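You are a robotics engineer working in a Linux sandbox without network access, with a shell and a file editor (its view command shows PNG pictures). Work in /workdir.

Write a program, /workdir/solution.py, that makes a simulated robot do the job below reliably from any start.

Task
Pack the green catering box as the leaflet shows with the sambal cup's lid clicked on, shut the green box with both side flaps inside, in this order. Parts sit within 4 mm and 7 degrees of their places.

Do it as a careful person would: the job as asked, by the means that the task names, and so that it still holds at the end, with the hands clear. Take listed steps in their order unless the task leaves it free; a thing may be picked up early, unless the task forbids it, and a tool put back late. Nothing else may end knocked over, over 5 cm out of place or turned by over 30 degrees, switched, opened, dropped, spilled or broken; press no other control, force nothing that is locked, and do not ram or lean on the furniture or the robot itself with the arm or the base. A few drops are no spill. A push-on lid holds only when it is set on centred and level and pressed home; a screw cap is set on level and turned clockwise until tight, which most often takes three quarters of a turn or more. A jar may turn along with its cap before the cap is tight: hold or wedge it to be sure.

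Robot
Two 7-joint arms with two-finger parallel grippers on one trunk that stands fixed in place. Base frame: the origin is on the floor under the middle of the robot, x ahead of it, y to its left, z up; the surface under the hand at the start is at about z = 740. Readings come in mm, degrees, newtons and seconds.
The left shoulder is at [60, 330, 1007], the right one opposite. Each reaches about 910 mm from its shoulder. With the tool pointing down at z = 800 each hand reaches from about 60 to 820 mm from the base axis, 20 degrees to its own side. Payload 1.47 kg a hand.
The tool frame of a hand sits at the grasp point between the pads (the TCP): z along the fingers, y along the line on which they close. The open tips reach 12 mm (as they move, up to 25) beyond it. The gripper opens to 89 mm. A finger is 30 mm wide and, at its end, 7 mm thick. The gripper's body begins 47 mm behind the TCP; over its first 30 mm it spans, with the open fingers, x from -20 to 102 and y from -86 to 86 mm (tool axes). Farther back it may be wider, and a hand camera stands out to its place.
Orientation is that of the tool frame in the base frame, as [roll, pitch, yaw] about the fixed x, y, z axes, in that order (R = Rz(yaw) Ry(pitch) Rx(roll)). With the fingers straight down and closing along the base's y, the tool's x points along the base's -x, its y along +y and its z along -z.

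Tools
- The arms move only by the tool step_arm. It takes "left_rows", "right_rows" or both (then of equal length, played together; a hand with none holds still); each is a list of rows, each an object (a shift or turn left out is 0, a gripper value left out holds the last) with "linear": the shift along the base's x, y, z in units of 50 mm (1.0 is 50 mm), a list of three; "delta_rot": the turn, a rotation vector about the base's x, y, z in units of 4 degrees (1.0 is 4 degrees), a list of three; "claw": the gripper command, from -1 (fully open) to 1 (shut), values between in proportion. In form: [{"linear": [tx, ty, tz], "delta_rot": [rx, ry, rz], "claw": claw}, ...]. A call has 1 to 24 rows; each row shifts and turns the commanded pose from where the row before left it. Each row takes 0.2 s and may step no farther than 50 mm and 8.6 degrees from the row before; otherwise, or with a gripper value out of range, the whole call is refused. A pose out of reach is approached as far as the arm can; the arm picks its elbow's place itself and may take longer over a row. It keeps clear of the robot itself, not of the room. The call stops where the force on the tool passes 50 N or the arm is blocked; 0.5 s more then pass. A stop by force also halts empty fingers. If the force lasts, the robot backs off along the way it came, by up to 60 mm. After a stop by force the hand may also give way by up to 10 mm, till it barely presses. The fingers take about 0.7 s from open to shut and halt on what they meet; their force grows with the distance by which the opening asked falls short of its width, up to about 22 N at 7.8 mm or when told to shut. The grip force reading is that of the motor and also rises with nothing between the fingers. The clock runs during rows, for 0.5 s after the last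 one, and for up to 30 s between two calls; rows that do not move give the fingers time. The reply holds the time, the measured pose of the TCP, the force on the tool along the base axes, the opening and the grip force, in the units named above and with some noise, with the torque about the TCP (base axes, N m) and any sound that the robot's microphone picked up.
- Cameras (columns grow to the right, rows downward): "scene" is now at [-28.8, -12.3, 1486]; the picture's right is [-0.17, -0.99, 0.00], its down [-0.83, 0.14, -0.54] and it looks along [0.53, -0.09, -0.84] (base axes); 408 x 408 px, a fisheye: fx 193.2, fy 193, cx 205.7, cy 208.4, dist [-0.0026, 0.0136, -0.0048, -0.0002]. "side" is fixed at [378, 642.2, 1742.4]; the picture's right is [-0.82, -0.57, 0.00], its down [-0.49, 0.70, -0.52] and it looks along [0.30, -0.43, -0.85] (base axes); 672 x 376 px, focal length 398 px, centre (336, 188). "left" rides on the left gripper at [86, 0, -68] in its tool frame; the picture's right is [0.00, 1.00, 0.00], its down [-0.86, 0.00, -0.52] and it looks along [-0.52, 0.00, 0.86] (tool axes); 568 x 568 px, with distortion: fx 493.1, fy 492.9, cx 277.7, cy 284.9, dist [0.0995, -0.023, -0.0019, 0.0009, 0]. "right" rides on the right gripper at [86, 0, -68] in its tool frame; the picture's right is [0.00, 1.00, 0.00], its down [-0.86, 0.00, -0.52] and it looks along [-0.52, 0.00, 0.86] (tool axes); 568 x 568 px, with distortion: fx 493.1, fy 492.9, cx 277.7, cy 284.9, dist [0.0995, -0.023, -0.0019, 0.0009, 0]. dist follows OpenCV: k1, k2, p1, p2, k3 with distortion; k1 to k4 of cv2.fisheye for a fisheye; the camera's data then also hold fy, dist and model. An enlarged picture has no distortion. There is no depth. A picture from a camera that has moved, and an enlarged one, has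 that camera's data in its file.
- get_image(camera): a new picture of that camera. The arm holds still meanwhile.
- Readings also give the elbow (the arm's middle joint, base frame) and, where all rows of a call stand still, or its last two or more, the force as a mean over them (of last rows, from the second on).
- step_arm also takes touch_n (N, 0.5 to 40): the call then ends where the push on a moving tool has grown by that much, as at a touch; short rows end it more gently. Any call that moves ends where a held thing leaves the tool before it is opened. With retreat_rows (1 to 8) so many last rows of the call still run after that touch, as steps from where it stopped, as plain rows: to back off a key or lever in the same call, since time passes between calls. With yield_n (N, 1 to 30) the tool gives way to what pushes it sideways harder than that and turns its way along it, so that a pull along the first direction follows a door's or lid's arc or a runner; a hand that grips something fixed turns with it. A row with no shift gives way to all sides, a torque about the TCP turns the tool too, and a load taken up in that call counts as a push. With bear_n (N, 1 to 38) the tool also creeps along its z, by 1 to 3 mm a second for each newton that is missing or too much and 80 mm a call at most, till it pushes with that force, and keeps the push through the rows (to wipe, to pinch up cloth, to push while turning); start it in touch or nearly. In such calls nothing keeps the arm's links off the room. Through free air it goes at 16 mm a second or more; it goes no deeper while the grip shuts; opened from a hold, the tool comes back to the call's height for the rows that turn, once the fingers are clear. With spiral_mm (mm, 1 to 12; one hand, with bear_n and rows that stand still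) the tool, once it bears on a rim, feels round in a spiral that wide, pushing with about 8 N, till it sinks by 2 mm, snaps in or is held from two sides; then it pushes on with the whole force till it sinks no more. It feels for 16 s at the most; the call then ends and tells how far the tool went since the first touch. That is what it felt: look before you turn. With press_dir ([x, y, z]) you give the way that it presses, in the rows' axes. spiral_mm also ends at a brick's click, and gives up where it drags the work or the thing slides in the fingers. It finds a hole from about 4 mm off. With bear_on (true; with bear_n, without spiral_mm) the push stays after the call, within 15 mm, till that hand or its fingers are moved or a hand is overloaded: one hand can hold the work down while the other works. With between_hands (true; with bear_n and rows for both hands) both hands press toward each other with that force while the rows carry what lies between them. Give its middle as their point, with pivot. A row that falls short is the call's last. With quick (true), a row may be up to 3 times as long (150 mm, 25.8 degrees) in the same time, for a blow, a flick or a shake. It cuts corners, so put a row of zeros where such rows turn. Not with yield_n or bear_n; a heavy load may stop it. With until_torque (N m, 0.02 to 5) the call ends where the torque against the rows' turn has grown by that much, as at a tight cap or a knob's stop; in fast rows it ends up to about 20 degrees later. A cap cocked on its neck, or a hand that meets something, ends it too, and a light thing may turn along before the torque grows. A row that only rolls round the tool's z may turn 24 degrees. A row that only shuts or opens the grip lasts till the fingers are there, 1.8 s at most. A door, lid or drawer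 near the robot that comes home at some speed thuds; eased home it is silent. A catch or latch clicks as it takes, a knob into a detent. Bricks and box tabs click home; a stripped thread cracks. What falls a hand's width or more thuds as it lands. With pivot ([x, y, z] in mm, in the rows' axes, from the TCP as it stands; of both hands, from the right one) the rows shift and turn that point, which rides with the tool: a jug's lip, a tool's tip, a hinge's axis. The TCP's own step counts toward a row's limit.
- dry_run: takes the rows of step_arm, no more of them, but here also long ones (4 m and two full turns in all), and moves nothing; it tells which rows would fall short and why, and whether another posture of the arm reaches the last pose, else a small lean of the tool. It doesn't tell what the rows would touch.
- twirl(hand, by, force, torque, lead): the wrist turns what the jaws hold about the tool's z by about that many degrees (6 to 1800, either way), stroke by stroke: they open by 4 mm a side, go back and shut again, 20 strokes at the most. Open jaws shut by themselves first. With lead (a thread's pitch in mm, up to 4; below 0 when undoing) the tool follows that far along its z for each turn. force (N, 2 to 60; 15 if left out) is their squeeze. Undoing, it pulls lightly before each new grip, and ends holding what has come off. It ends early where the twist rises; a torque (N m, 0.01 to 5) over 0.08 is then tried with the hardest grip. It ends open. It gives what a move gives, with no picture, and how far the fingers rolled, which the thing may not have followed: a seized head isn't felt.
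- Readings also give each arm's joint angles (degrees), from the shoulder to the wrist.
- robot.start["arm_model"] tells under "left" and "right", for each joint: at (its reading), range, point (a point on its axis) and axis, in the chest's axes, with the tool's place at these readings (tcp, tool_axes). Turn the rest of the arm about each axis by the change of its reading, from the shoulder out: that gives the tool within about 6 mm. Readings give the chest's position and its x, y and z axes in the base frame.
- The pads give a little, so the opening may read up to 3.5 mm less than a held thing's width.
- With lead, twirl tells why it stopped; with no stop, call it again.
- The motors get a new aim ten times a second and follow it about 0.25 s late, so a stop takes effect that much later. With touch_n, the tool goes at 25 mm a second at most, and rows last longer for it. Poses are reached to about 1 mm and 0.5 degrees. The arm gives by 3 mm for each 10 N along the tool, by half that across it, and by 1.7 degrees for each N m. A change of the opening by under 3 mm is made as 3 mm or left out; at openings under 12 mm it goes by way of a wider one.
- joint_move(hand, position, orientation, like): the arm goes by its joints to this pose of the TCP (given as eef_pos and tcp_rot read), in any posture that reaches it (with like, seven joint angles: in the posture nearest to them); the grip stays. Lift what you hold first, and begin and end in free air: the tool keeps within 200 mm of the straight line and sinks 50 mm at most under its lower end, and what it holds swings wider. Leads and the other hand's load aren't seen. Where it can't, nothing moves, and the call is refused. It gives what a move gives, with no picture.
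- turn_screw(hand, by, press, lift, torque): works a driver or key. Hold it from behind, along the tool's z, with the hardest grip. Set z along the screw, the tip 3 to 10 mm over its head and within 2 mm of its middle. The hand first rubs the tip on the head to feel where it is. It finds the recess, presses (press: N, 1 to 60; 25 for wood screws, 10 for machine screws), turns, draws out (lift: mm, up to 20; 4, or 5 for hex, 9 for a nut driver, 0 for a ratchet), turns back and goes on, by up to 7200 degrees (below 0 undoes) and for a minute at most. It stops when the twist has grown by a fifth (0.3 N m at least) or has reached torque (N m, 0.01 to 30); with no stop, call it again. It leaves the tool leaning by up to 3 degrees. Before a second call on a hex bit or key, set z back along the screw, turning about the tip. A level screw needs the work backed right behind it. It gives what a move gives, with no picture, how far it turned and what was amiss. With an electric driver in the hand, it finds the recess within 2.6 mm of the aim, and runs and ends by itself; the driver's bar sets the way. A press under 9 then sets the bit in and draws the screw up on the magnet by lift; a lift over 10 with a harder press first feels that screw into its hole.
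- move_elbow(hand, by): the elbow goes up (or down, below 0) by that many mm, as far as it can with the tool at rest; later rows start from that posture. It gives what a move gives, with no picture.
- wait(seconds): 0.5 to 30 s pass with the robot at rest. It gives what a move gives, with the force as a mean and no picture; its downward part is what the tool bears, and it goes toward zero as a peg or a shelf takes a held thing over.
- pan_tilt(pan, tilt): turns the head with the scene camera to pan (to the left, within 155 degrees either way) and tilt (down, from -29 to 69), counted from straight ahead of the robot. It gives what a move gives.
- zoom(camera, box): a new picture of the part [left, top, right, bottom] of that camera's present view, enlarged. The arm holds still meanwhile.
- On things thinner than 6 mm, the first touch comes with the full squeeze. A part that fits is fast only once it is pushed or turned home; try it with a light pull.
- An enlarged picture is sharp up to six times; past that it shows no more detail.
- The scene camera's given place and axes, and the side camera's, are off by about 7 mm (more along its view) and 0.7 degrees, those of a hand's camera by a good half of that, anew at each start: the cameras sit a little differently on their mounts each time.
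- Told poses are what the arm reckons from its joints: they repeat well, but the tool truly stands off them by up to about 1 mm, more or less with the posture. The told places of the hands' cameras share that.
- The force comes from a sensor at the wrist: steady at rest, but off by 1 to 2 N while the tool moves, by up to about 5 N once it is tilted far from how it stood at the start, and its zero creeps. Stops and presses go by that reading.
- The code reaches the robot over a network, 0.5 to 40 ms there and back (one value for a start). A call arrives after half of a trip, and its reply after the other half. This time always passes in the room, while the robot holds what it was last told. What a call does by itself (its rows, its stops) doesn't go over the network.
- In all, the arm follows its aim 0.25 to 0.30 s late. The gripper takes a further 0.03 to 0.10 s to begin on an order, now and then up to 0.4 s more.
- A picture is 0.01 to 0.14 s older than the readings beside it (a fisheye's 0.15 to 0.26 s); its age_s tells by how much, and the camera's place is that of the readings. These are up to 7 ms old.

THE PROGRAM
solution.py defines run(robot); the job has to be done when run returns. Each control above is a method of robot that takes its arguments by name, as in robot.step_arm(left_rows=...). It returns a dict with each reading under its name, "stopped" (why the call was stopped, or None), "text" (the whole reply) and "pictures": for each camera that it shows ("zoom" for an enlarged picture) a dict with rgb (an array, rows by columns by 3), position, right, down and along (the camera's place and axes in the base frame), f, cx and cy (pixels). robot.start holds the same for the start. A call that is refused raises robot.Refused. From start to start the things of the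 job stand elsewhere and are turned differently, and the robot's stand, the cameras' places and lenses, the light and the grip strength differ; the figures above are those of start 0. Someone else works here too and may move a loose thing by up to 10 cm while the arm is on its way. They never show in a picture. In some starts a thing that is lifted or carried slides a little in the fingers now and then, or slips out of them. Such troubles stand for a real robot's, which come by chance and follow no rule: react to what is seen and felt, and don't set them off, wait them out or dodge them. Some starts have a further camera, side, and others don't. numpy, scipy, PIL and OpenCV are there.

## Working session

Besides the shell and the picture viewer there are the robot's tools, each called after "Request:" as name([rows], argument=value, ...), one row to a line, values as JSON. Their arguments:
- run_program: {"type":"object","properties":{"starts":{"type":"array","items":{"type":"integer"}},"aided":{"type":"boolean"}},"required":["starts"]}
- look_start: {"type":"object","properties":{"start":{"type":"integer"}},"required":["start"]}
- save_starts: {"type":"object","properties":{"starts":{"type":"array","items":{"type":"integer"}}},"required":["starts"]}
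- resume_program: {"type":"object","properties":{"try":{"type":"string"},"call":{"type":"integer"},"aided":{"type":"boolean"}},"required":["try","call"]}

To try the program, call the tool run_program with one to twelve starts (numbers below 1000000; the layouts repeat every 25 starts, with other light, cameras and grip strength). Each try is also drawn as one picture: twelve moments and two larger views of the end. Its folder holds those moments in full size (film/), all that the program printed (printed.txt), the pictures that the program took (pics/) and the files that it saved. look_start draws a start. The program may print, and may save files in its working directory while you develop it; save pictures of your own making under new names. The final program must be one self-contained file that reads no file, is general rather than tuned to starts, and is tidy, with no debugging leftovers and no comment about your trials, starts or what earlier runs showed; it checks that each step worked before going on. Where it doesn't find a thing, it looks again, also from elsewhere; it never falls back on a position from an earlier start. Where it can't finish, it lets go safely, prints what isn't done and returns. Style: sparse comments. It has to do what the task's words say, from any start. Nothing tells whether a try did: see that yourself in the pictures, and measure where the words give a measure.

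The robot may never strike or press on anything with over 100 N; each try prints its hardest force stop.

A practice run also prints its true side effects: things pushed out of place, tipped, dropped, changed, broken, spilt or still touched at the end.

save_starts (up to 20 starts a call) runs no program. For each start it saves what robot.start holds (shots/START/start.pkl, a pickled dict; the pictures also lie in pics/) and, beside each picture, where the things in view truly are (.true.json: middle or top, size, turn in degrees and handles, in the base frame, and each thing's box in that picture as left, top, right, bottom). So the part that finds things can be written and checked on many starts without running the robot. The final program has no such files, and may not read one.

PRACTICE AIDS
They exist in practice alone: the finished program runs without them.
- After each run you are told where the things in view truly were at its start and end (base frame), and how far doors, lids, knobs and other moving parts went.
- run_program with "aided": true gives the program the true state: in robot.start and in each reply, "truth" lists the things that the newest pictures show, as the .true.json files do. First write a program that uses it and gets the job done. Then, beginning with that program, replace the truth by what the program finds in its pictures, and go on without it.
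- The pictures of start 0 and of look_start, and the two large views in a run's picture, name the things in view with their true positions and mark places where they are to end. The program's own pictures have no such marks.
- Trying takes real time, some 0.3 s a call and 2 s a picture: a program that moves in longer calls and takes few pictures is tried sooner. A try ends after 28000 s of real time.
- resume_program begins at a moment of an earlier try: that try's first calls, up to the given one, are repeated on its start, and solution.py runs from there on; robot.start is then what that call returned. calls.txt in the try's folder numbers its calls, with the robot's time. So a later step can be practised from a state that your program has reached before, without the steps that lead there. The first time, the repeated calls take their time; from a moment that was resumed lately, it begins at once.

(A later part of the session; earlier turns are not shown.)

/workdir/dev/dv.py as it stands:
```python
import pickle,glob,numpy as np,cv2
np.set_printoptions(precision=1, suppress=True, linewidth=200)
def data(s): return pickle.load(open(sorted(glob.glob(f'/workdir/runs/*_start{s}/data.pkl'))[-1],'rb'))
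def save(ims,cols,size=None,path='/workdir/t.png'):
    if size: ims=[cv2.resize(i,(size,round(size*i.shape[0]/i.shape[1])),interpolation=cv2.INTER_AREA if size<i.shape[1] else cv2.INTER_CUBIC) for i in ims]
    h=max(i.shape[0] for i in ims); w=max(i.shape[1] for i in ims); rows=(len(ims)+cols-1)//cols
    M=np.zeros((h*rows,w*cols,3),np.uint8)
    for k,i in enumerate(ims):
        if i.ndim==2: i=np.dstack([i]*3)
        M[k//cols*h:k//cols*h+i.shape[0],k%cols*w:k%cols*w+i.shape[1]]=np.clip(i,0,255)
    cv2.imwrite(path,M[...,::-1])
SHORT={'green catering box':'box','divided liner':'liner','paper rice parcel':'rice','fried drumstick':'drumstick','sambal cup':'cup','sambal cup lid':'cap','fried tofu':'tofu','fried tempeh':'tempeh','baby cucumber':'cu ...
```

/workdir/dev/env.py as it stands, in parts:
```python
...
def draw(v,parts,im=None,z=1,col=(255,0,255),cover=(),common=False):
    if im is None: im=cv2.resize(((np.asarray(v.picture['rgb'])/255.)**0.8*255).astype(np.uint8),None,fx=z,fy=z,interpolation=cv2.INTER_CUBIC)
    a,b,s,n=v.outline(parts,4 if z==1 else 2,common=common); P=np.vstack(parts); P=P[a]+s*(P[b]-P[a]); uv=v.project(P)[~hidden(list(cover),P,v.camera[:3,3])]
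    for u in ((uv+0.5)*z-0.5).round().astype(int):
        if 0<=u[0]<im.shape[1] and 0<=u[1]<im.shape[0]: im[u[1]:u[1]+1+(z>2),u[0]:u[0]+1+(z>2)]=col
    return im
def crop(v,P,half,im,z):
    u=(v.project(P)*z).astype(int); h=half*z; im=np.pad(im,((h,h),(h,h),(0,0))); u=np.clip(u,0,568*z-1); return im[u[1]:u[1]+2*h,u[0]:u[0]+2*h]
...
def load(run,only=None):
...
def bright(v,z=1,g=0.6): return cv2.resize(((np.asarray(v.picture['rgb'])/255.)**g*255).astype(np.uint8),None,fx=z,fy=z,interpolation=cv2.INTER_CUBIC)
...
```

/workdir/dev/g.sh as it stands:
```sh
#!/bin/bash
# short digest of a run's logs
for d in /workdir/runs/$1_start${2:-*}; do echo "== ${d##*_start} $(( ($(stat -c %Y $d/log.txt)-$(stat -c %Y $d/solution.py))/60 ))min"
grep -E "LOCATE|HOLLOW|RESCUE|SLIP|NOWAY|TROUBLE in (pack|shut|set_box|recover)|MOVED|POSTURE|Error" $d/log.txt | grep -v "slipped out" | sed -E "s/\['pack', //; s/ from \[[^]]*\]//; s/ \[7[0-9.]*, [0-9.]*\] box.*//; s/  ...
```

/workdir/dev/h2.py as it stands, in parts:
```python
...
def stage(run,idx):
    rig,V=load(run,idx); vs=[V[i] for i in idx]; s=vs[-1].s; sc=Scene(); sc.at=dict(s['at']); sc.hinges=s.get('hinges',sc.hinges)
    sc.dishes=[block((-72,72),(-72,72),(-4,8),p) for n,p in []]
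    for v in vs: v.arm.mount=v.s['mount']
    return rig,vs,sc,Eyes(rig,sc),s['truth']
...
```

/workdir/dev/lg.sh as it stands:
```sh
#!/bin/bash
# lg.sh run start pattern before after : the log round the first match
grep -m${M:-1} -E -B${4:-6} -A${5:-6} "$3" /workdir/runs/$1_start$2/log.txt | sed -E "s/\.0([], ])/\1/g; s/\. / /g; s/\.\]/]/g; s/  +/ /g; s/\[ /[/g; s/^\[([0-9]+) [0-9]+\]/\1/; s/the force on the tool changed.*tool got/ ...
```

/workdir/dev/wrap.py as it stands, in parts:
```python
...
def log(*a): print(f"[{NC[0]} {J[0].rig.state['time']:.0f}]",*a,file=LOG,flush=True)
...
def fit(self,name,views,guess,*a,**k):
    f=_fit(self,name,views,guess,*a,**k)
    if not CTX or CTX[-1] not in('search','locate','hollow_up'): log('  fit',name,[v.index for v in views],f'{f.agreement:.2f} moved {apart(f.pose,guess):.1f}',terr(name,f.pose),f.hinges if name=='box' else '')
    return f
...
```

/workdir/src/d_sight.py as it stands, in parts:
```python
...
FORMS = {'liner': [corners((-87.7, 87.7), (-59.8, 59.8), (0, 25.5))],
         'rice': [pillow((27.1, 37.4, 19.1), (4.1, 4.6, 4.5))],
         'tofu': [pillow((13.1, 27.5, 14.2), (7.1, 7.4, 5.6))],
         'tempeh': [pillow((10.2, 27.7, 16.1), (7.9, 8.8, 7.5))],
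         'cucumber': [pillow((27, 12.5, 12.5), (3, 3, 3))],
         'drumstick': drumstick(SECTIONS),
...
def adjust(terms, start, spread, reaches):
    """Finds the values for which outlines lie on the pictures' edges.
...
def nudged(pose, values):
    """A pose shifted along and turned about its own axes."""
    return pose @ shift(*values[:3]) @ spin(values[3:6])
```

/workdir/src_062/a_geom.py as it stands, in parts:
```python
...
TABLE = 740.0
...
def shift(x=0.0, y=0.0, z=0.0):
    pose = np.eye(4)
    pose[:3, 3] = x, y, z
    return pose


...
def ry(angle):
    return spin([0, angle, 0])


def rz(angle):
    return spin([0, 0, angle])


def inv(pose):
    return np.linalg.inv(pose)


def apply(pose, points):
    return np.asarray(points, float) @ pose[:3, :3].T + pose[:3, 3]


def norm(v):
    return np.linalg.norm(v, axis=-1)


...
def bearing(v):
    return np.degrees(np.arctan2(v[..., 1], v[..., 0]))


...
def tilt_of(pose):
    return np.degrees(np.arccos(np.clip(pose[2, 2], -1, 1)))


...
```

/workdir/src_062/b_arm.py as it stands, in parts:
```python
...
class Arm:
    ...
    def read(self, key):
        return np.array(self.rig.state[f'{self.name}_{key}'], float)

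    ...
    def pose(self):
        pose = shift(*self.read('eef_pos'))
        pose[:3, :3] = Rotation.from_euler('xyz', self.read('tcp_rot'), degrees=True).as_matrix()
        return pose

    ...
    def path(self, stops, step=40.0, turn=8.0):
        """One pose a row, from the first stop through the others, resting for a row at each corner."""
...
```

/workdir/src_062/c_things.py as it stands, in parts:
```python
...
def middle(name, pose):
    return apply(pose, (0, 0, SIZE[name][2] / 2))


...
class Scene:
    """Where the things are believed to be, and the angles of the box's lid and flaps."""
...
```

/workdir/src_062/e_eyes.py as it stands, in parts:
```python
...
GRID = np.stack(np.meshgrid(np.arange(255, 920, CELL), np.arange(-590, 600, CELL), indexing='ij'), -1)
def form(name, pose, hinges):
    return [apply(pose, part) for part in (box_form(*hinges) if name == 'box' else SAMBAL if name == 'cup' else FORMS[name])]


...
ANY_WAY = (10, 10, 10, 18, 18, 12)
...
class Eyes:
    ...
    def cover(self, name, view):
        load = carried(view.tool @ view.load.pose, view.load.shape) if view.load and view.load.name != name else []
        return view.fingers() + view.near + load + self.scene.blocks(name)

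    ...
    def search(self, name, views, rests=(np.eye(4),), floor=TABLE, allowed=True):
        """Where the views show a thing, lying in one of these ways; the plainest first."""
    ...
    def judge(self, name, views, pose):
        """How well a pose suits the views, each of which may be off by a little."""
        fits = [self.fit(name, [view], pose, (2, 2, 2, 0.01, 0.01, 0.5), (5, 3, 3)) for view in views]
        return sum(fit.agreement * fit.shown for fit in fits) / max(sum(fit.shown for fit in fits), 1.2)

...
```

```bash
cd /workdir; N=14 dev/g.sh 063 110;  N=14 dev/g.sh 063 117;  N=14 dev/g.sh 063 119; echo; dev/lg.sh 063 117 STOP 22 12
```

```text
== 110 35min
201 SLIP rice 'bring'] at [526.5 247.9 811.3] lies [555, 212, 766] -103 tilt 82
216 LOCATE rice [61, 62, 63, 64] 0.44 tilt 0 true 82 err [ 297.8 -137.2 -6. ] in False
229 LOCATE rice [66, 67, 68, 69] 0.48 tilt 17 true 82 err [2.3 3.9 2.7] in False
240 LOCATE rice [71, 72, 73, 74] 0.43 tilt 90 true 82 err [285.5 -92.6 1.1] in False
251 LOCATE rice [76, 77, 78, 79] 0.44 tilt 90 true 82 err [285. -89.9 1.1] in False
262 LOCATE rice [81, 82, 83, 84] 0.43 tilt 90 true 82 err [284.9 -87.3 1.1] in False
276 LOCATE rice [86, 87, 88, 89] 0.36 tilt 0 true 82 err [247.7 350.9 -6. ] in False
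290 LOCATE rice [91, 92, 93, 94] 0.47 tilt 90 true 82 err [340.3 237.8 1.1] in False
301 LOCATE rice [96, 97, 98, 99] 0.41 tilt 90 true 82 err [293.3 34.9 1.1] in False
312 LOCATE rice [101, 102, 103, 104] 0.34 tilt 0 true 82 err [230.7 350.8 -6. ] in False
326 LOCATE rice [106, 107, 108, 109] 0.33 tilt 0 true 82 err [171.2 355.1 -6. ] in False
340 LOCATE rice [111, 112, 113, 114] 0.37 tilt 90 true 82 err [296.8 339.5 1.1] in False
354 LOCATE rice [116, 117, 118, 119] 0.39 tilt 0 true 82 err [351.3 350.6 -6. ] in False
367 LOCATE rice [121, 122, 123, 124] 0.35 tilt 0 true 82 err [-66. 354. -6.] in False
== 117 35min
64 MOVED liner [424, 204, 753] -> [494, 202, 753] -125 0 pack/take
65 MOVED liner [494, 202, 753] -> [509, 201, 753] -124 0 pack/take
66 TROUBLE in pack stopped in row 5 (left hand): the force on the tool changed by as much as was asked; the commanded pose now lie
88 LOCATE liner [24, 25, 26, 27] 0.95 tilt 0 true 0 err [ 0.1 0.5 -0. ] in False
101 MOVED box [435, -34, 769] -> [434, -38, 780] -90 7 pack/bring
102 MOVED box [434, -38, 780] -> [422, -228, 779] -87 7 pack/bring
102 MOVED cap [506, -320, 745] -> [510, -331, 745] -134 0 pack/bring
105 TROUBLE in pack the box is not where it was
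107 MOVED box [423, -226, 785] -> [426, -218, 804] -83 23 recover/unload/bring
108 MOVED box [426, -218, 804] -> [428, -224, 818] -81 34 recover/unload/bring
109 MOVED box [428, -224, 818] -> [434, -223, 769] -93 0 recover/unload/bring
112 NOWAY left [ 443.1 -33.5 1096.9] l[39,10,5,83,-1,86,-46] r[-7,-18,1,102,13,96,85] [516.4 197.6 844.8] 1
112 NOWAY left [ 443.1 -33.5 1096.9] l[39,10,5,83,-1,86,-46] r[-7,-18,1,102,13,96,85] [516.4 197.6 844.8] 1
112 NOWAY left [ 443.1 -33.5 1096.9] l[39,10,5,83,-1,86,-46] r[-7,-18,1,102,13,96,85] [516.4 197.6 844.8] 1
== 119 25min
36 SLIP box ['set_box', 'bring'] at [434.6 37.9 812.9] lies [447, 58, 769] -73 tilt 0
286 SLIP cap 'bring'] at [ 488.1 -196.3 813.3] lies [487, -196, 745] -21 tilt 0
301 LOCATE cap [72, 73, 74, 75] 0.98 tilt 0 true 0 err [ 0.2 -0.4 -0. ] in False
301 HOLLOW [6.6 5.7 4. 4.8] 0
446 SLIP tempeh 'bring'] at [ 796.6 -149.3 811.8] lies [812, -112, 754] -151 tilt 90
460 LOCATE tempeh [106, 107, 108, 109] 0.80 tilt 90 true 90 err [ 0.9 -1.1 0.2] in False
469 RESCUE tempeh 2s right cost 32 pick 29/20 place 60/20 tilt 90 at [ 673.9 -248. 750.2] w 32/52
510 LOCATE tempeh [121, 122, 123, 124] 0.92 tilt 90 true 90 err [ 0.9 -0.7 0.2] in False
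510 RESCUE tempeh 1s right cost 48 pick 150/-38 place 60/52 tilt 0 at [ 660. -240. 746.] w 55/75
552 LOCATE tempeh [134, 135, 136, 137] 0.83 tilt 0 true 0 err [ 0.1 -0.5 -0. ] in False
670 NOWAY right [ 430.7 -311.8 1167.8] l[-6,-18,0,103,13,96,85] r[-5,-18,-1,102,13,96,85] [612.5 112.6 905.3] 1
670 NOWAY right [ 430.7 -311.8 1167.8] l[-6,-18,0,103,13,96,85] r[-5,-18,-1,102,13,96,85] [612.5 112.6 905.3] 1
670 TROUBLE in shut the right hand has no free way
691 NOWAY right [ 429.8 -311.3 1167.1] l[-6,-18,0,103,13,96,86] r[-6,-18,0,103,13,96,85] [612.6 112.7 905.1] 1

58 fit box [14, 15, 16, 17, 18, 19] 0.48 moved 0.8 err [0.4 -0.4 -0.5] -0.2 [72.4 0 -1.5]
58 fit box [14, 15, 16, 17, 18, 19] 0.50 moved 0.9 err [0.4 -0.4 -0.5] -0.2 [81 -0.4 -0.2]
58 fit box [14, 15, 16, 17, 18, 19] 0.53 moved 0.9 err [0.4 -0.4 -0.5] -0.2 [88.4 -5.3 -5.6]
58 fit box [14, 15, 16, 17, 18, 19] 0.65 moved 0.9 err [0.4 -0.4 -0.5] -0.2 [101.4 -1.7 -1.6]
58 fit box [14, 15, 16, 17, 18, 19] 0.92 moved 0.8 err [0.4 -0.5 -0.5] -0.2 [106.1 0.3 0.4]
58 fit box [14, 15, 16, 17, 18, 19] 0.73 moved 0.9 err [0.4 -0.4 -0.5] -0.2 [109 2.2 2.2]
58 fit box [14, 15, 16, 17, 18, 19] 0.71 moved 0.9 err [0.4 -0.4 -0.5] -0.2 [112.7 3.8 3.7]
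58 fit box [14, 15, 16, 17, 18, 19] 0.70 moved 0.8 err [0.4 -0.4 -0.5] -0.2 [118.6 6.3 5.9]
58 fit box [14, 15, 16, 17, 18, 19] 0.71 moved 0.8 err [0.4 -0.4 -0.5] -0.2 [120.9 7.2 7 ]
58 fit liner [0, 1, 2, 3, 4, 5, 6, 7] 0.97 moved 0.1 err [0.3 -0.4 -0 ] 0.4 
58 fit cap [0, 1, 2, 3, 4, 5, 6, 7] 0.93 moved 0 err [-1.8 0.7 -0 ] 
58 fit cup [0, 1, 2, 3, 4, 5, 6, 7] 0.90 moved 0 err [-2.1 0.1 -0 ] 
58 fit tofu [0, 1, 2, 3, 4, 5, 6, 7] 0.91 moved 0 err [1.2 0.6 0.5] -0.1 
58 fit drumstick [0, 1, 2, 3, 4, 5, 6, 7] 0.92 moved 0 err [0.3 -1 -0 ] -0.3 
58 calibrate
58 mounts [0.2 0.3 -5.8 -1 -0 2.4] [4.9 0.7 0.3 0.6 -2.5 5.9] err [0.6 -0.3 -0.5] -0.1
58 pack liner
58 take liner
60 fit liner [20] 0.93 moved 1.1 err [-0.7 0.1 -0 ] 0.5 
63 fit liner [21] 0.86 moved 0.6 err [-0.2 0.3 -0 ] 0.5 
64 MOVED liner [424, 204, 753] -> [494, 202, 753] -125 0 pack/take
65 MOVED liner [494, 202, 753] -> [509, 201, 753] -124 0 pack/take
65 STOP step_arm stopped in row 5 (left hand): TOUCH l[26,6,-6,145,1,29,-106] r[-7,-18,1,102,13,96,85]
66 TROUBLE in take stopped in row 5 (left hand): TOUCH
67 hunt liner
72 search liner 2 0.93 err [-0.4 -0.3 -0 ] -0.4
88 LOCATE liner [24, 25, 26, 27] 0.95 tilt 0 true 0 err [0.1 0.5 -0 ] in False
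88 pack liner
88 take liner
90 fit liner [28] 0.92 moved 0.5 err [-0 0 -0] -0.4 
93 fit liner [29] 0.85 moved 0.6 err [-0.6 0 -0 ] -0.4 
```

View /workdir/runs/063_start117/film.png

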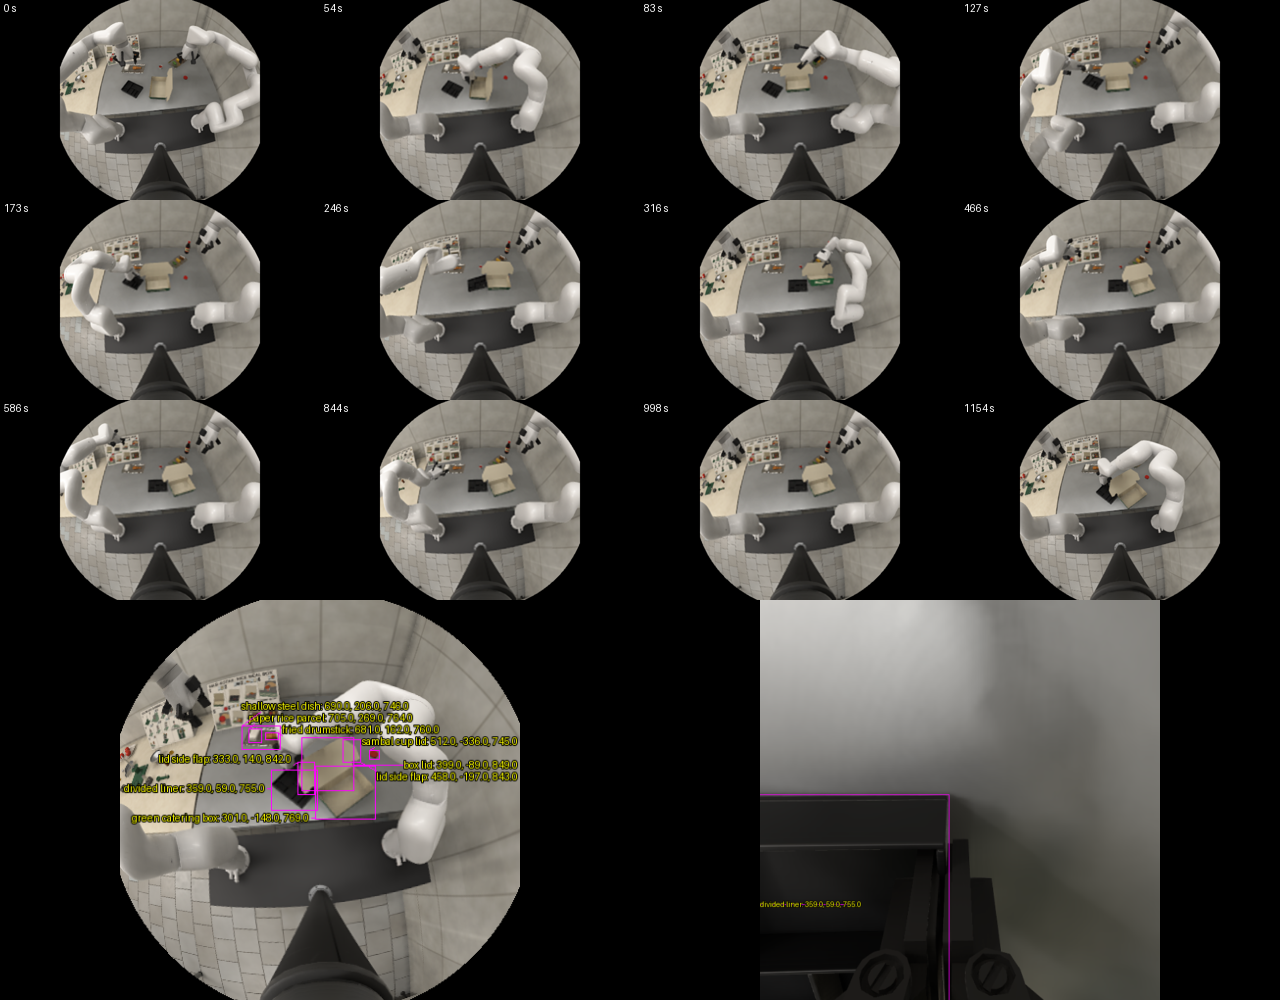

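```bash
cd /workdir && grep -E "^\[(9[3-9]|10[0-9]|11[0-9]) " runs/063_start117/log.txt | grep -v "fit box" | cut -c1-170 | head -40; awk '$1>=93 && $1<=113' runs/063_start117/trace.txt | cut -c1-170
```

```text
[93 169]   fit liner [29] 0.85 moved 0.6 err [-0.6  0.  -0. ] -0.4 
[99 176]   fit liner [30] 0.68 moved 0.3 err [-0.3  0.  -0. ] -0.8 
[100 177]   grip 0 2.0 17.4
[100 177]   took left 0/0 cost 15 width 2.0 force 17.4
[100 177] bring left
[101 179]   MOVED box [435.0, -34.0, 769.0] -> [434.0, -38.0, 780.0] -90.0 7 pack/bring
[102 183]   MOVED box [434.0, -38.0, 780.0] -> [422.0, -228.0, 779.0] -87.0 7 pack/bring
[102 183]   MOVED cap [506.0, -320.0, 745.0] -> [510.0, -331.0, 745.0] -134.0 0 pack/bring
[104 184]   held 31 err [ 0.1 -0.2 -0.3] -0.2 tilt 0 2.0 16.5 J3 2.8
[105 184] TROUBLE in bring the box is not where it was
[105 184] TROUBLE in pack the box is not where it was
[105 184] recover
[106 185] unload left
[106 185] bring left
[107 189]   MOVED box [423.0, -226.0, 785.0] -> [426.0, -218.0, 804.0] -83.0 23 recover/unload/bring
[108 192]   MOVED box [426.0, -218.0, 804.0] -> [428.0, -224.0, 818.0] -81.0 34 recover/unload/bring
[109 196]   MOVED box [428.0, -224.0, 818.0] -> [434.0, -223.0, 769.0] -93.0 0 recover/unload/bring
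[112 206]   NOWAY left [ 443.1  -33.5 1096.9] l[39,10,5,83,-1,86,-46] r[-7,-18,1,102,13,96,85] [516.4 197.6 844.8] 1
[112 206]   NOWAY left [ 443.1  -33.5 1096.9] l[39,10,5,83,-1,86,-46] r[-7,-18,1,102,13,96,85] [516.4 197.6 844.8] 1
[112 206]   NOWAY left [ 443.1  -33.5 1096.9] l[39,10,5,83,-1,86,-46] r[-7,-18,1,102,13,96,85] [516.4 197.6 844.8] 1
[112 206]   NOWAY left [ 443.1  -33.5 1096.9] l[39,10,5,83,-1,86,-46] r[-7,-18,1,102,13,96,85] [516.4 197.6 844.8] 1
[112 206]   NOWAY left [ 443.1  -33.5 1096.9] l[39,10,5,83,-1,86,-46] r[-7,-18,1,102,13,96,85] [516.4 197.6 844.8] 1
[112 206]   NOWAY left [ 443.1  -33.5 1096.9] l[39,10,5,83,-1,86,-46] r[-7,-18,1,102,13,96,85] [516.4 197.6 844.8] 1
[112 206]   NOWAY left [ 443.1  -33.5 1096.9] l[39,10,5,83,-1,86,-46] r[-7,-18,1,102,13,96,85] [516.4 197.6 844.8] 1
[112 206] TROUBLE in bring the left hand has no free way
[113 219] STOP step_arm stopped in row 19 (left hand): the force on the tool changed by as much as was asked; the commanded pose now lies on the row's line, as far along 
[115 221] unload right
[115 221] hunt box
94 pack/take step_ 3 1.3s l [516.6 197.1 817.3] [17, 14, 0, 126, 0, 40, -108] w17.7 g0.1 F[-0.3  0.6 -0.2]
95 pack/take step_ 7 2.7s l [515.8 196.7 772. ] [16, 20, 0, 128, 0, 33, -107] w17.7 g0.0 F[0.  0.3 0. ]
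96 pack/take step_ 3 1.1s l [515.8 196.7 773.4] [16, 20, 0, 128, 0, 33, -109] w17.7 g0.1 F[-0.3  0.4 -0.2]
97 pack/take step_ 3 1.2s l [516.  196.5 771.7] [16, 20, 0, 128, 0, 33, -108] w17.7 g0.0 F[-0.2  0.  -0.1]
98 pack/take step_ 3 1.1s l [516.5 197.6 772.8] [16, 20, 0, 127, 0, 33, -108] w17.7 g0.2 F[0.  0.1 0. ]
100 pack/take step_ 1 1.1s l [516.4 197.6 772.8] [16, 20, 0, 127, 0, 33, -108] w2.0 g17.4 F[-0.1  0.2 -0.1]
101 pack/bring step_ 6 1.7s l [516.2 197.  845.2] [16, 11, 1, 125, 0, 44, -108] w2.0 g16.8 F[-0.1  0.2 -0.6]
102 pack/bring step_ 17 4.1s l [443.3 -33.5 844.2] [33, 20, 11, 113, -5, 47, -43] w2.0 g17.5 F[-0.2  0.2 -0.9]
103 pack/bring joint 0 0.9s l [443.7 -33.3 844.5] [41, 19, 3, 113, -1, 47, -46] w2.0 g16.5 F[-0.4  0.3 -0.4]
106 recover step_ 3 1.3s l [443.  -33.1 856.9] [41, 18, 3, 113, -1, 49, -46] w2.0 g17.3 F[-0.4  0.3 -0.9]
107 unload/bring step_ 4 3.5s l [443.1 -33.5 897. ] [40, 15, 3, 110, -1, 55, -46] w2.0 g17.2 F[-0.5  0.3 -0.3]
108 unload/bring step_ 4 3.5s l [443.1 -33.4 936.7] [40, 12, 4, 107, -1, 61, -46] w2.0 g17.3 F[-0.3  0.2 -0.3]
109 unload/bring step_ 4 3.4s l [443.2 -33.1 976.7] [40, 10, 4, 102, -1, 67, -46] w2.0 g17.0 F[-0.4  0.5 -0.6]
110 unload/bring step_ 4 3.4s l [ 442.9  -33.  1016.8] [40, 10, 4, 97, 0, 73, -46] w2.0 g17.0 F[-0.2 -0.1 -0.7]
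111 unload/bring step_ 4 3.5s l [ 442.9  -32.8 1056.4] [39, 9, 4, 91, -1, 80, -46] w2.0 g17.5 F[ 0.3  0.3 -0.6]
112 unload/bring step_ 4 3.5s l [ 443.1  -33.5 1096.9] [39, 10, 5, 83, -1, 86, -46] w2.0 g17.5 F[-0.3  0.4 -0.4]
113 recover/unload step_ 24 12.7s l [444.1 -33.5 829.5] [41, 21, 2, 114, -1, 45, -46] w2.0 g17.3 F[ 0.   0.7 -0.4]
```

```bash
cd /workdir && grep -E "MOVED|SLIP|RESCUE|TROUBLE|STOP|Error|took|rescue" runs/063_start110/log.txt | cut -c1-170 | head -30; grep -E "LOCATE" runs/063_start110/log.txt | awk '{print $1,$5,$9,$10,$11,$12,$13,$14,$15,$16,$17,$18,$19}' | cut -c1-80 | sed -n '14,60p' | awk 'NR%3==0'; grep -c . runs/063_start110/log.txt; grep -E "^\[(20[1-9]|21[0-9]|22[0-9]) " runs/063_start110/log.txt | grep -E "search|hunt" | cut -c1-120
```

```text
[27 51]   took right 0/0 cost 26 width 2.6 force 24.4
[53 88]   took left 270/0 cost 32 width 1.6 force 23.9
[64 106] STOP step_arm stopped in row 3 (left hand): the force on the tool changed by as much as was asked; the commanded pose now lies on the row's line, as far along as
[106 184]   took left 0/0 cost 27 width 1.9 force 24.0
[138 229]   took left 0/-11 cost 62 width 38.1 force 7.6
[194 312]   took left 270/0 cost 14 width 51.5 force 6.6
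[197 316] STOP step_arm stopped in row 8 (left hand): the held thing left the tool; the commanded pose is now the measured one l[2,10,8,126,-2,44,-4] r[-6,-18,0,103,13,96
[201 317]   SLIP rice ['pack', 'bring'] from [617.9 313.6 744. ] at [526.5 247.9 811.3] lies [555.0, 212.0, 766.0] -103.0 tilt 82 [735.0, 797.0] box [424.7  -1.2]
[201 317] TROUBLE in bring the rice slipped out of the fingers
[201 317] TROUBLE in pack the rice slipped out of the fingers
[413 816] rescue rice
[413 816]   RESCUE rice 1s left cost 10 pick 58/-0 place 270/14 tilt 2 at [480.  240.8 740.3] w 73/89 out [0. 0. 1.]
[426 834]   took left 0/16 cost 10 width 72.3 force 6.2
[436 849] STOP step_arm stopped in row 3 (left hand): the force on the tool changed by as much as was asked; the commanded pose now lies on the row's line, as far along a
[643 1333] rescue rice
[643 1333]   RESCUE rice 2s left cost 22 pick 6/32 place 270/32 tilt 90 at [720.   20.  767.1] w 73/89 out [0. 0. 1.]
[649 1347] TROUBLE in take the rice is not where it was
[649 1347] TROUBLE in rescue the rice is not where it was
[649 1347] TROUBLE in pack the rice is not where it was
[804 1700] rescue rice
[804 1700]   RESCUE rice 1s left cost 25 pick 90/-38 place 60/32 tilt 2 at [419.6 239.3 740.3] w 73/89 out [0. 0. 1.]
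    if not self.set_aside(name, goal) and not self.rescue(name):
  File "solution.py", line 1792, in rescue
    if _time.time()-BEGAN>WALL[0]: raise RuntimeError('wall time is up')
RuntimeError: wall time is up
[408 [136, 0.37 tilt 90 true 82 err [268.2 335.6 1.1] in False
[479 [161, 0.41 tilt 90 true 82 err [369.3 14.1 1.1] in False
[514 [176, 0.42 tilt 0 true 82 err [370. 13.7 -6. ] in
[547 [191, 0.43 tilt 90 true 82 err [406.5 215. 1.1] in False
[588 [206, 0.38 tilt 90 true 82 err [386. 315.4 1.1] in False
[631 [221, 0.32 tilt 0 true 82 err [240.8 335. -6. ] in
[681 [239, 0.33 tilt 0 true 82 err [446.3 150.3 -6. ] in
[715 [254, 0.34 tilt 0 true 82 err [290.6 329.3 -6. ] in
[750 [269, 0.42 tilt 0 true 82 err [385. 321.9 -6. ] in
[789 [284, 0.42 tilt 0 true 82 err [437. 209. -6.] in False
360
[202 318] hunt rice
[207 326]   search rice 2 0.56 err [ 280.2 -120.9   -1.9] -72.4
[218 350]   search rice 3 0.57 err [ 6.2  0.9 -1.4] -19.5
```

```bash
cd /workdir && cat > /tmp/v.py <<'EOF'
exec(open('/workdir/dev/env.py').read())
idx=[59,60,66,67,68,69]
rig,V=load('063_start110',only=idx)
ims=[]
for i in idx:
    v=V[i]; im=bright(v,1,0.8); t=v.s['truth']['rice']; print(i,t['centre'],t['tilt'],t['yaw'],v.s['truth']['box lid'].get('now'))
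    ims.append(cv2.resize(im,(426,426),interpolation=cv2.INTER_AREA))
cv2.imwrite('t.png',np.vstack([np.hstack(ims[:3]),np.hstack(ims[3:])])[...,::-1])
EOF
export OMP_NUM_THREADS=1 OPENBLAS_NUM_THREADS=1; timeout 200 python3 /tmp/v.py
```

```text
59 [555.0, 212.0, 766.0] 82 -103.0 -20.2
60 [555.0, 212.0, 766.0] 82 -103.0 -20.2
66 [555.0, 212.0, 766.0] 82 -103.0 -20.2
67 [555.0, 212.0, 766.0] 82 -103.0 -20.2
68 [555.0, 212.0, 766.0] 82 -103.0 -20.2
69 [555.0, 212.0, 766.0] 82 -103.0 -20.2
```

View /workdir/t.png

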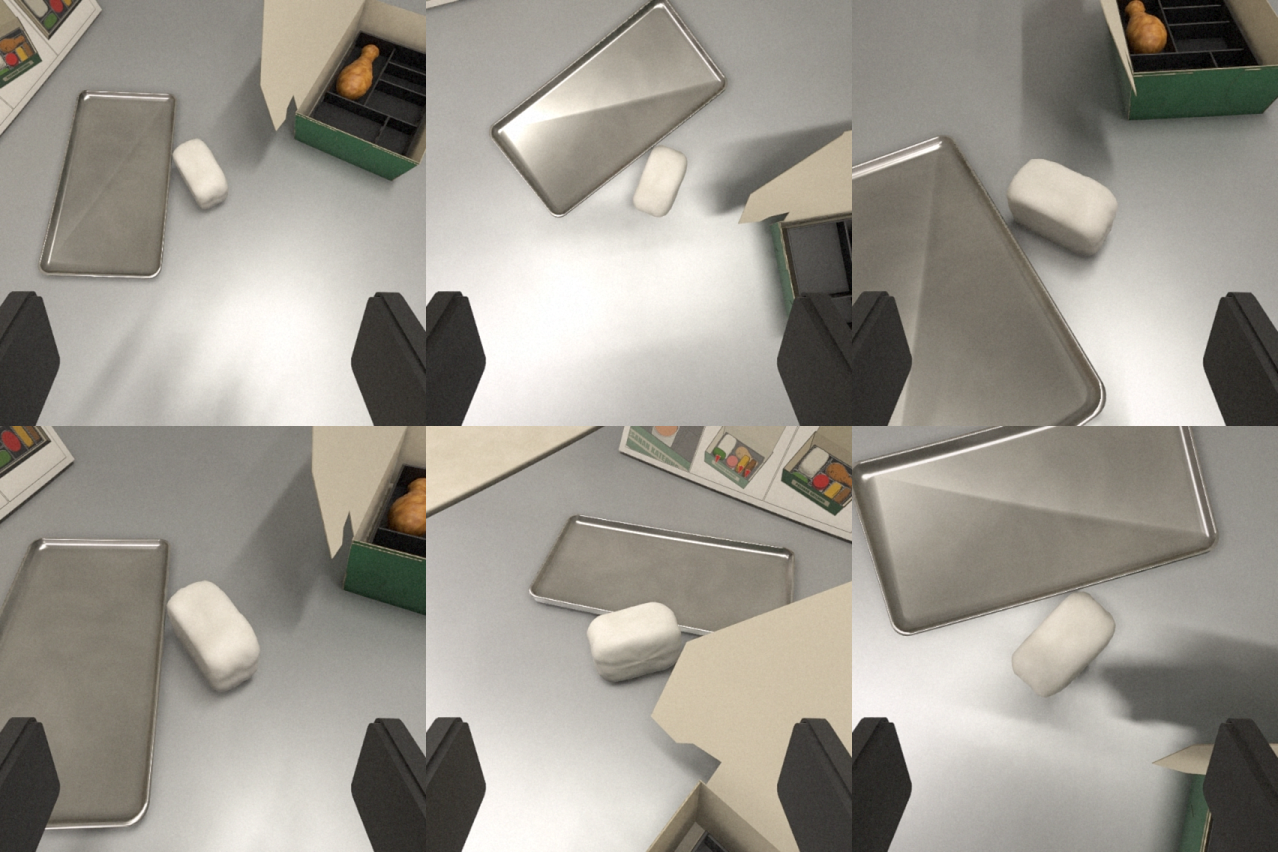

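```bash
cd /workdir && cat dev/h2.py; cat > /tmp/v.py <<'EOF'
exec(open('/workdir/dev/env.py').read())
idx=[66,67,68,69]
rig,V=load('063_start110',only=idx); views=[V[i] for i in idx]
sc=Scene(); sc.at=dict(V[66].s['at']); sc.hinges=V[66].s['hinges']; sc.fallen={'rice'}; eyes=Eyes(rig,sc)
print(sc.hinges, V[66].s['truth']['rice'])
c=np.array([555,212,766.])
best=[]
for yaw in range(0,180,10):
    for t in (82,-82):
        g=shift(*c)@rz(yaw)@ry(t)@shift(z=-20)
        best.append((eyes.judge('rice',views,g),yaw,t,g))
best.sort(key=lambda b:-b[0]); print([(round(b[0],2),b[1],b[2]) for b in best[:5]])
g=best[0][3]; f=eyes.fit('rice',views,g,ANY_WAY,(10,5,3,3)); print(f.agreement,tilt_of(f.pose),middle('rice',f.pose),eyes.judge('rice',views,f.pose))
ims=[crop(v,c,70,draw(v,form('rice',f.pose,None),z=2),2) for v in views]
for rest in (np.eye(4),ry(90)):
  for floor in (TABLE,TABLE+22):
    r=eyes.search('rice',views,[rest],floor,norm(GRID-c[:2])<45)
    print([(round(x.agreement,2),middle('rice',x.pose).round(),round(bearing(x.pose[:3,1]))) for x in r if x.pose is not None][:3])
cv2.imwrite('t.png',np.hstack(ims)[...,::-1])
EOF
export OMP_NUM_THREADS=1 OPENBLAS_NUM_THREADS=1; timeout 200 python3 /tmp/v.py
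```

```text
exec(open('/workdir/dev/env.py').read())
# h2.py run name i,j,k ... : replay locate on recorded views
def stage(run,idx):
    rig,V=load(run,idx); vs=[V[i] for i in idx]; s=vs[-1].s; sc=Scene(); sc.at=dict(s['at']); sc.hinges=s.get('hinges',sc.hinges)
    sc.dishes=[block((-72,72),(-72,72),(-4,8),p) for n,p in []]
    for v in vs: v.arm.mount=v.s['mount']
    return rig,vs,sc,Eyes(rig,sc),s['truth']
if __name__=='__main__':
    run,name=sys.argv[1:3]
    for a in sys.argv[3:]:
        rig,vs,sc,eyes,T=stage(run,[int(i) for i in a.split(',')]); sc.fallen.add(name); t=time.time(); c=np.array(T[name]['centre'])
        import cProfile,pstats; pr=cProfile.Profile(); pr.enable()
        f=eyes.locate(name,vs,c+(5,-5,0)); pr.disable()
        print(a,f'{f.agreement:.2f} {time.time()-t:.1f}s',f.pose is not None and f"tilt {tilt_of(f.pose):.0f} true {T[name]['tilt']} err {middle(name,f.pose)-c}")
        if os.environ.get('PROF'): pstats.Stats(pr).sort_stats('cumtime').print_stats(16)
[116.2   1.3   0.9] {'name': 'paper rice parcel', 'centre': [555.0, 212.0, 766.0], 'size': [54.0, 75.0, 40.0], 'yaw': -103.0, 'tilt': 82, 'foot_top_z': [735.0, 797.0]}
[(np.float64(0.64), 60, -82), (np.float64(0.55), 50, -82), (np.float64(0.54), 60, 82), (np.float64(0.48), 70, -82), (np.float64(0.46), 50, 82)]
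0.6828618024129354 86.28144574092073 [554.3 211.  765.9] 0.7009219016118323
[(np.float64(0.29), array([552., 204., 764.]), 166), (np.float64(0.25), array([557., 214., 764.]), 137), (np.float64(0.23), array([560., 197., 761.]), 142)]
[(np.float64(0.28), array([558., 216., 783.]), 130), (np.float64(0.28), array([558., 215., 783.]), 133), (np.float64(0.24), array([572., 198., 787.]), 117)]
[(np.float64(0.31), array([565., 208., 770.]), 135), (np.float64(0.28), array([567., 201., 777.]), 148), (np.float64(0.27), array([549., 221., 770.]), 144)]
[(np.float64(0.36), array([560., 214., 791.]), 148), (np.float64(0.36), array([560., 214., 791.]), 148), (np.float64(0.3), array([580., 201., 794.]), 148)]
```

View /workdir/t.png

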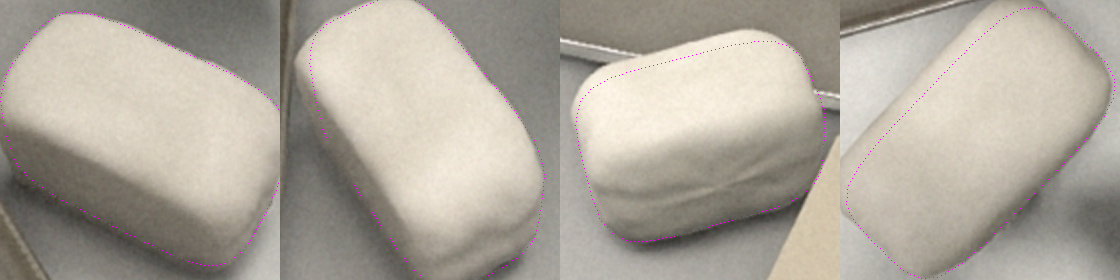

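```bash
cd /workdir && df -h . | tail -1; ls runs/*/shots.pkl | awk -F/ '{print substr($2,1,3)}' | uniq -c | tr '\n' ' '; echo; cat > dev/r1.py <<'EOF'
import glob,re,os,collections
rows=[]
for f in sorted(glob.glob('/workdir/runs/0[4-9]*/log.txt')):
    d=os.path.dirname(f)
    if not os.path.exists(d+'/shots.pkl'): continue
    for l in open(f):
        m=re.search(r'LOCATE (\w+) \[([^\]]*)\] ([\d.]+) tilt (\d+) true (\w+) err \[([^\]]*)\]',l)
        if m and m[5]!='None':
            e=sum(float(x)**2 for x in m[6].split())**.5
            if e<45: rows.append((m[1],os.path.basename(d),m[2].replace(' ',''),float(m[3]),int(m[4]),int(m[5]),round(e,1)))
if __name__=='__main__':
    print(collections.Counter(r[0] for r in rows))
    for r in rows:
        if r[0]=='rice' or r[3]<0.65 or r[6]>4 or min(abs(r[4]-r[5]),abs(180-r[4]-r[5]))>12: print(*r)
EOF
python3 dev/r1.py
```

```text
/dev/vda        252G   19G   63G  23% /
      3 018       1 019       1 020       4 021       4 023      10 024       1 025       1 026       1 027       1 028       1 029       1 030       1 031       8 032       8 033       1 034       1 035      12 036       1 037       1 038       1 039       6 040       4 041       3 042       3 043       6 044       1 047       8 048       3 049       3 050       3 051       6 052       8 053       8 055       8 056       8 057       1 058       1 059       1 060       1 061      10 062      10 063 
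Counter({'cap': 42, 'cucumber': 40, 'cup': 32, 'tempeh': 26, 'liner': 23, 'tofu': 21, 'rice': 17, 'drumstick': 11})
cucumber 042_start21 188,189,190 0.88 0 77 0.6
cucumber 042_start21 201,202,203 0.9 0 74 1.1
rice 042_start22 57,58,59,60 0.85 0 0 0.4
rice 044_start22 53,54,55,56 0.87 0 0 0.5
tempeh 044_start22 162,163,164,165 0.86 0 179 4.1
drumstick 044_start23 37,38,39 0.96 0 167 8.1
rice 044_start24 81,82,83,84 0.8 0 180 4.2
cup 044_start24 107,108,109,110 0.58 19 33 4.6
rice 044_start3 55,56,57,58 0.87 0 0 1.2
rice 044_start7 49,50,51,52 0.85 0 177 1.6
cucumber 044_start7 217,218,219,220 0.89 0 98 1.1
rice 044_start9 49,50,51,52 0.68 98 107 1.5
rice 044_start9 62,63,64,65 0.73 71 82 3.6
rice 044_start9 72,73,74,75 0.66 90 82 1.9
rice 044_start9 85,86,87,88 0.84 0 180 4.2
tofu 044_start9 141,142,143 0.7 5 0 5.0
rice 048_start35 79,80,81,82 0.87 0 0 1.5
rice 048_start35 93,94,95,96 0.86 0 0 1.0
tofu 048_start42 90,91,92,93 0.63 0 0 3.6
tofu 048_start42 101,102,103,104 0.63 0 0 3.6
tofu 048_start42 113,114,115,116 0.62 0 0 3.6
tofu 048_start42 125,126,127,128 0.62 0 0 3.6
tofu 048_start42 136,137,138,139 0.61 0 0 3.7
tofu 048_start42 148,149,150,151 0.62 0 0 3.7
tofu 048_start42 160,161,162,163 0.62 0 0 3.7
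cup 053_start43 109,110,111,112 0.42 16 0 17.3
cup 053_start43 207,208,209,210 0.39 13 0 16.7
cup 053_start43 290,291,292,293 0.44 25 0 19.1
rice 055_start43 45,46,47,48 0.87 0 0 0.4
cucumber 055_start66 138,139,140,141 0.84 0 98 1.5
rice 055_start70 45,46,47,48 0.87 0 0 0.2
cucumber 056_start41 111,112,113 0.91 0 76 3.0
cucumber 056_start41 125,126,127,128 0.84 0 76 1.4
rice 057_start41 48,49,50,51 0.89 0 0 0.9
tempeh 062_start101 101,102,103,104 0.61 94 42 9.9
tempeh 062_start101 111,112,113,114 0.62 73 42 1.8
tempeh 062_start101 119,120,121,122 0.55 0 42 11.5
tempeh 062_start101 125,126,127,128 0.55 15 42 7.7
tempeh 062_start101 130,131,132,133 0.62 100 42 9.2
tempeh 062_start101 138,139,140,141 0.66 90 42 15.4
tempeh 062_start101 146,147,148,149 0.61 0 42 9.1
cucumber 062_start108 123,124,125,126 0.61 0 77 1.8
cucumber 062_start108 128,129,130,131 0.59 0 77 1.8
cucumber 062_start108 133,134,135,136 0.63 0 77 1.6
cucumber 062_start108 141,142,143,144 0.63 0 77 1.7
cucumber 062_start108 149,150,151,152 0.62 0 77 1.7
cucumber 062_start108 154,155,156,157 0.68 0 77 1.6
cucumber 062_start108 162,163,164,165 0.63 0 77 1.5
cucumber 062_start108 170,171,172,173 0.62 0 77 2.0
cucumber 062_start108 175,176,177,178 0.67 0 77 1.6
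cucumber 062_start108 183,184,185,186 0.64 0 77 1.7
cucumber 062_start108 191,192,193,194 0.63 0 77 1.7
cucumber 062_start108 196,197,198,199 0.64 0 77 1.9
drumstick 062_start109 37,38,39,40 0.72 47 74 1.2
rice 063_start110 66,67,68,69 0.48 17 82 5.3
rice 063_start110 289,290,291,292 0.68 72 82 1.3
liner 063_start117 41,42,43,44 0.2 0 0 29.1
liner 063_start117 46,47,48,49 0.43 0 0 35.0
liner 063_start117 51,52,53,54 0.41 0 0 34.8
liner 063_start117 56,57,58,59 0.39 0 0 35.1
rice 063_start117 152,153,154,155 0.87 0 0 0.4
```

```bash
cd /workdir && cat > dev/r2.py <<'EOF'
exec(open('/workdir/dev/h2.py').read().split("if __name__")[0])
import pickle
SETS=[('042_start22','57,58,59,60'),('044_start3','55,56,57,58'),('044_start24','81,82,83,84'),('044_start9','62,63,64,65'),('044_start9','72,73,74,75'),('063_start110','66,67,68,69'),('063_start110','289,290,291,292'),('055_start70','45,46,47,48'),('057_start41','48,49,50,51'),('044_start9','85,86,87,88')]
S=[]
for run,a in SETS:
    rig,vs,sc,eyes,T=stage(run,[int(i) for i in a.split(',')]); t=T['rice']; c=np.array(t['centre'])
    best=[(eyes.judge('rice',vs,g),k,g) for k,g in enumerate(shift(*c)@rz(yaw)@ry(t['tilt'])@shift(z=-20) for yaw in (range(0,360,12) if t['tilt']>5 else [t['yaw']]))]
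    g=max(best)[2]; S.append((vs,sc,eyes,g,c,t['tilt'])); print(run,t['tilt'],round(max(best)[0],2),flush=True)
grid=np.stack(np.meshgrid(*[np.linspace(-1,1,9)]*3),-1).reshape(-1,3); rays=grid[np.abs(grid).max(1)==1]
@functools.lru_cache(None)
def shape(*s):
    a,b,top,z0,bot,p,q,ru,rd=s
    pw=np.c_[np.full(len(rays),p),np.full(len(rays),q),np.where(rays[:,2]>0,ru,rd)]
    lo,hi=np.zeros(len(rays)),np.ones(len(rays))
    for _ in range(30):
        sc=(lo+hi)/2; ins=(np.abs(rays*sc[:,None])**pw).sum(1)<1; lo,hi=np.where(ins,sc,lo),np.where(ins,hi,sc)
    P=rays*lo[:,None]; return np.c_[P[:,0]*a,P[:,1]*b,z0+P[:,2]*np.where(P[:,2]>0,top-z0,z0-bot)]
s0=np.array([27.1,37.4,38.2,19.1,0,4.1,4.6,4.5,4.5]); n=len(s0)
def pose(x,k): g=S[k][3]; f=shift(*S[k][4]); return nudged(f,x[n+6*k:])@inv(f)@g
terms=[(v,'rice',S[k][2].cover('rice',v),lambda x,k=k,v=v:(v.camera,[apply(pose(x,k),shape(*x[:n]))])) for k in range(len(S)) for v in S[k][0]]
x=np.r_[s0,np.zeros(6*len(S))]
for it in range(4):
    x,q,_=adjust(terms,x,[1,1,1,4,.5,1,1,1,2]+sum([[1,1,.5]+([.01,.01,5] if s[5]==0 else [5,5,5]) for s in S],[]),(5,5,4)); print(x[:n].round(2).tolist(),round(q,3),flush=True)
FORMS['rice']=[shape(*x[:n])]
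for k,s in enumerate(S): print(s[5],round(tilt_of(pose(x,k))),middle('rice',pose(x,k))-s[4],round(s[2].judge('rice',s[0],pose(x,k)),2),round(apply(pose(x,k),FORMS['rice'][0])[:,2].min(),1))
ims=[crop(v,S[k][4],85,draw(v,form('rice',pose(x,k),None),z=2),2) for k in (5,2) for v in S[k][0]]
cv2.imwrite('t.png',np.vstack([np.hstack(ims[:4]),np.hstack(ims[4:])])[...,::-1])
EOF
export OMP_NUM_THREADS=1 OPENBLAS_NUM_THREADS=1; timeout 500 python3 dev/r2.py
```

```text
042_start22 0 0.81
044_start3 0 0.85
044_start24 180 0.63
044_start9 82 0.63
044_start9 82 0.61
063_start110 82 0.64
063_start110 82 0.61
055_start70 0 0.86
057_start41 0 0.86
044_start9 180 0.82
[26.62, 36.81, 40.77, 19.08, -1.13, 4.7, 4.23, 4.51, 5.43] 0.835
[26.59, 36.8, 40.77, 19.72, -1.34, 4.7, 4.24, 4.32, 5.19] 0.842
[26.6, 36.8, 40.69, 19.85, -1.33, 4.66, 4.26, 4.29, 5.13] 0.844
[26.61, 36.79, 40.63, 19.71, -1.27, 4.63, 4.28, 4.35, 5.08] 0.846
0 0 [-0.2  0.9  0.7] 0.83 739.4
0 0 [0.9 1.  0.7] 0.87 739.5
180 179 [ 1.  -1.1  1.7] 0.83 740.9
82 82 [0.9 0.5 1.4] 0.89 739.0
82 82 [0.8 0.6 1.5] 0.89 739.0
82 81 [0.  0.9 1.3] 0.81 739.3
82 81 [-0.4 -0.7  1.1] 0.87 738.7
0 0 [-0.4 -0.2  0.5] 0.92 743.2
0 0 [-1.1 -0.4  0.7] 0.92 743.5
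180 176 [-0.   1.2  2. ] 0.89 740.7
```

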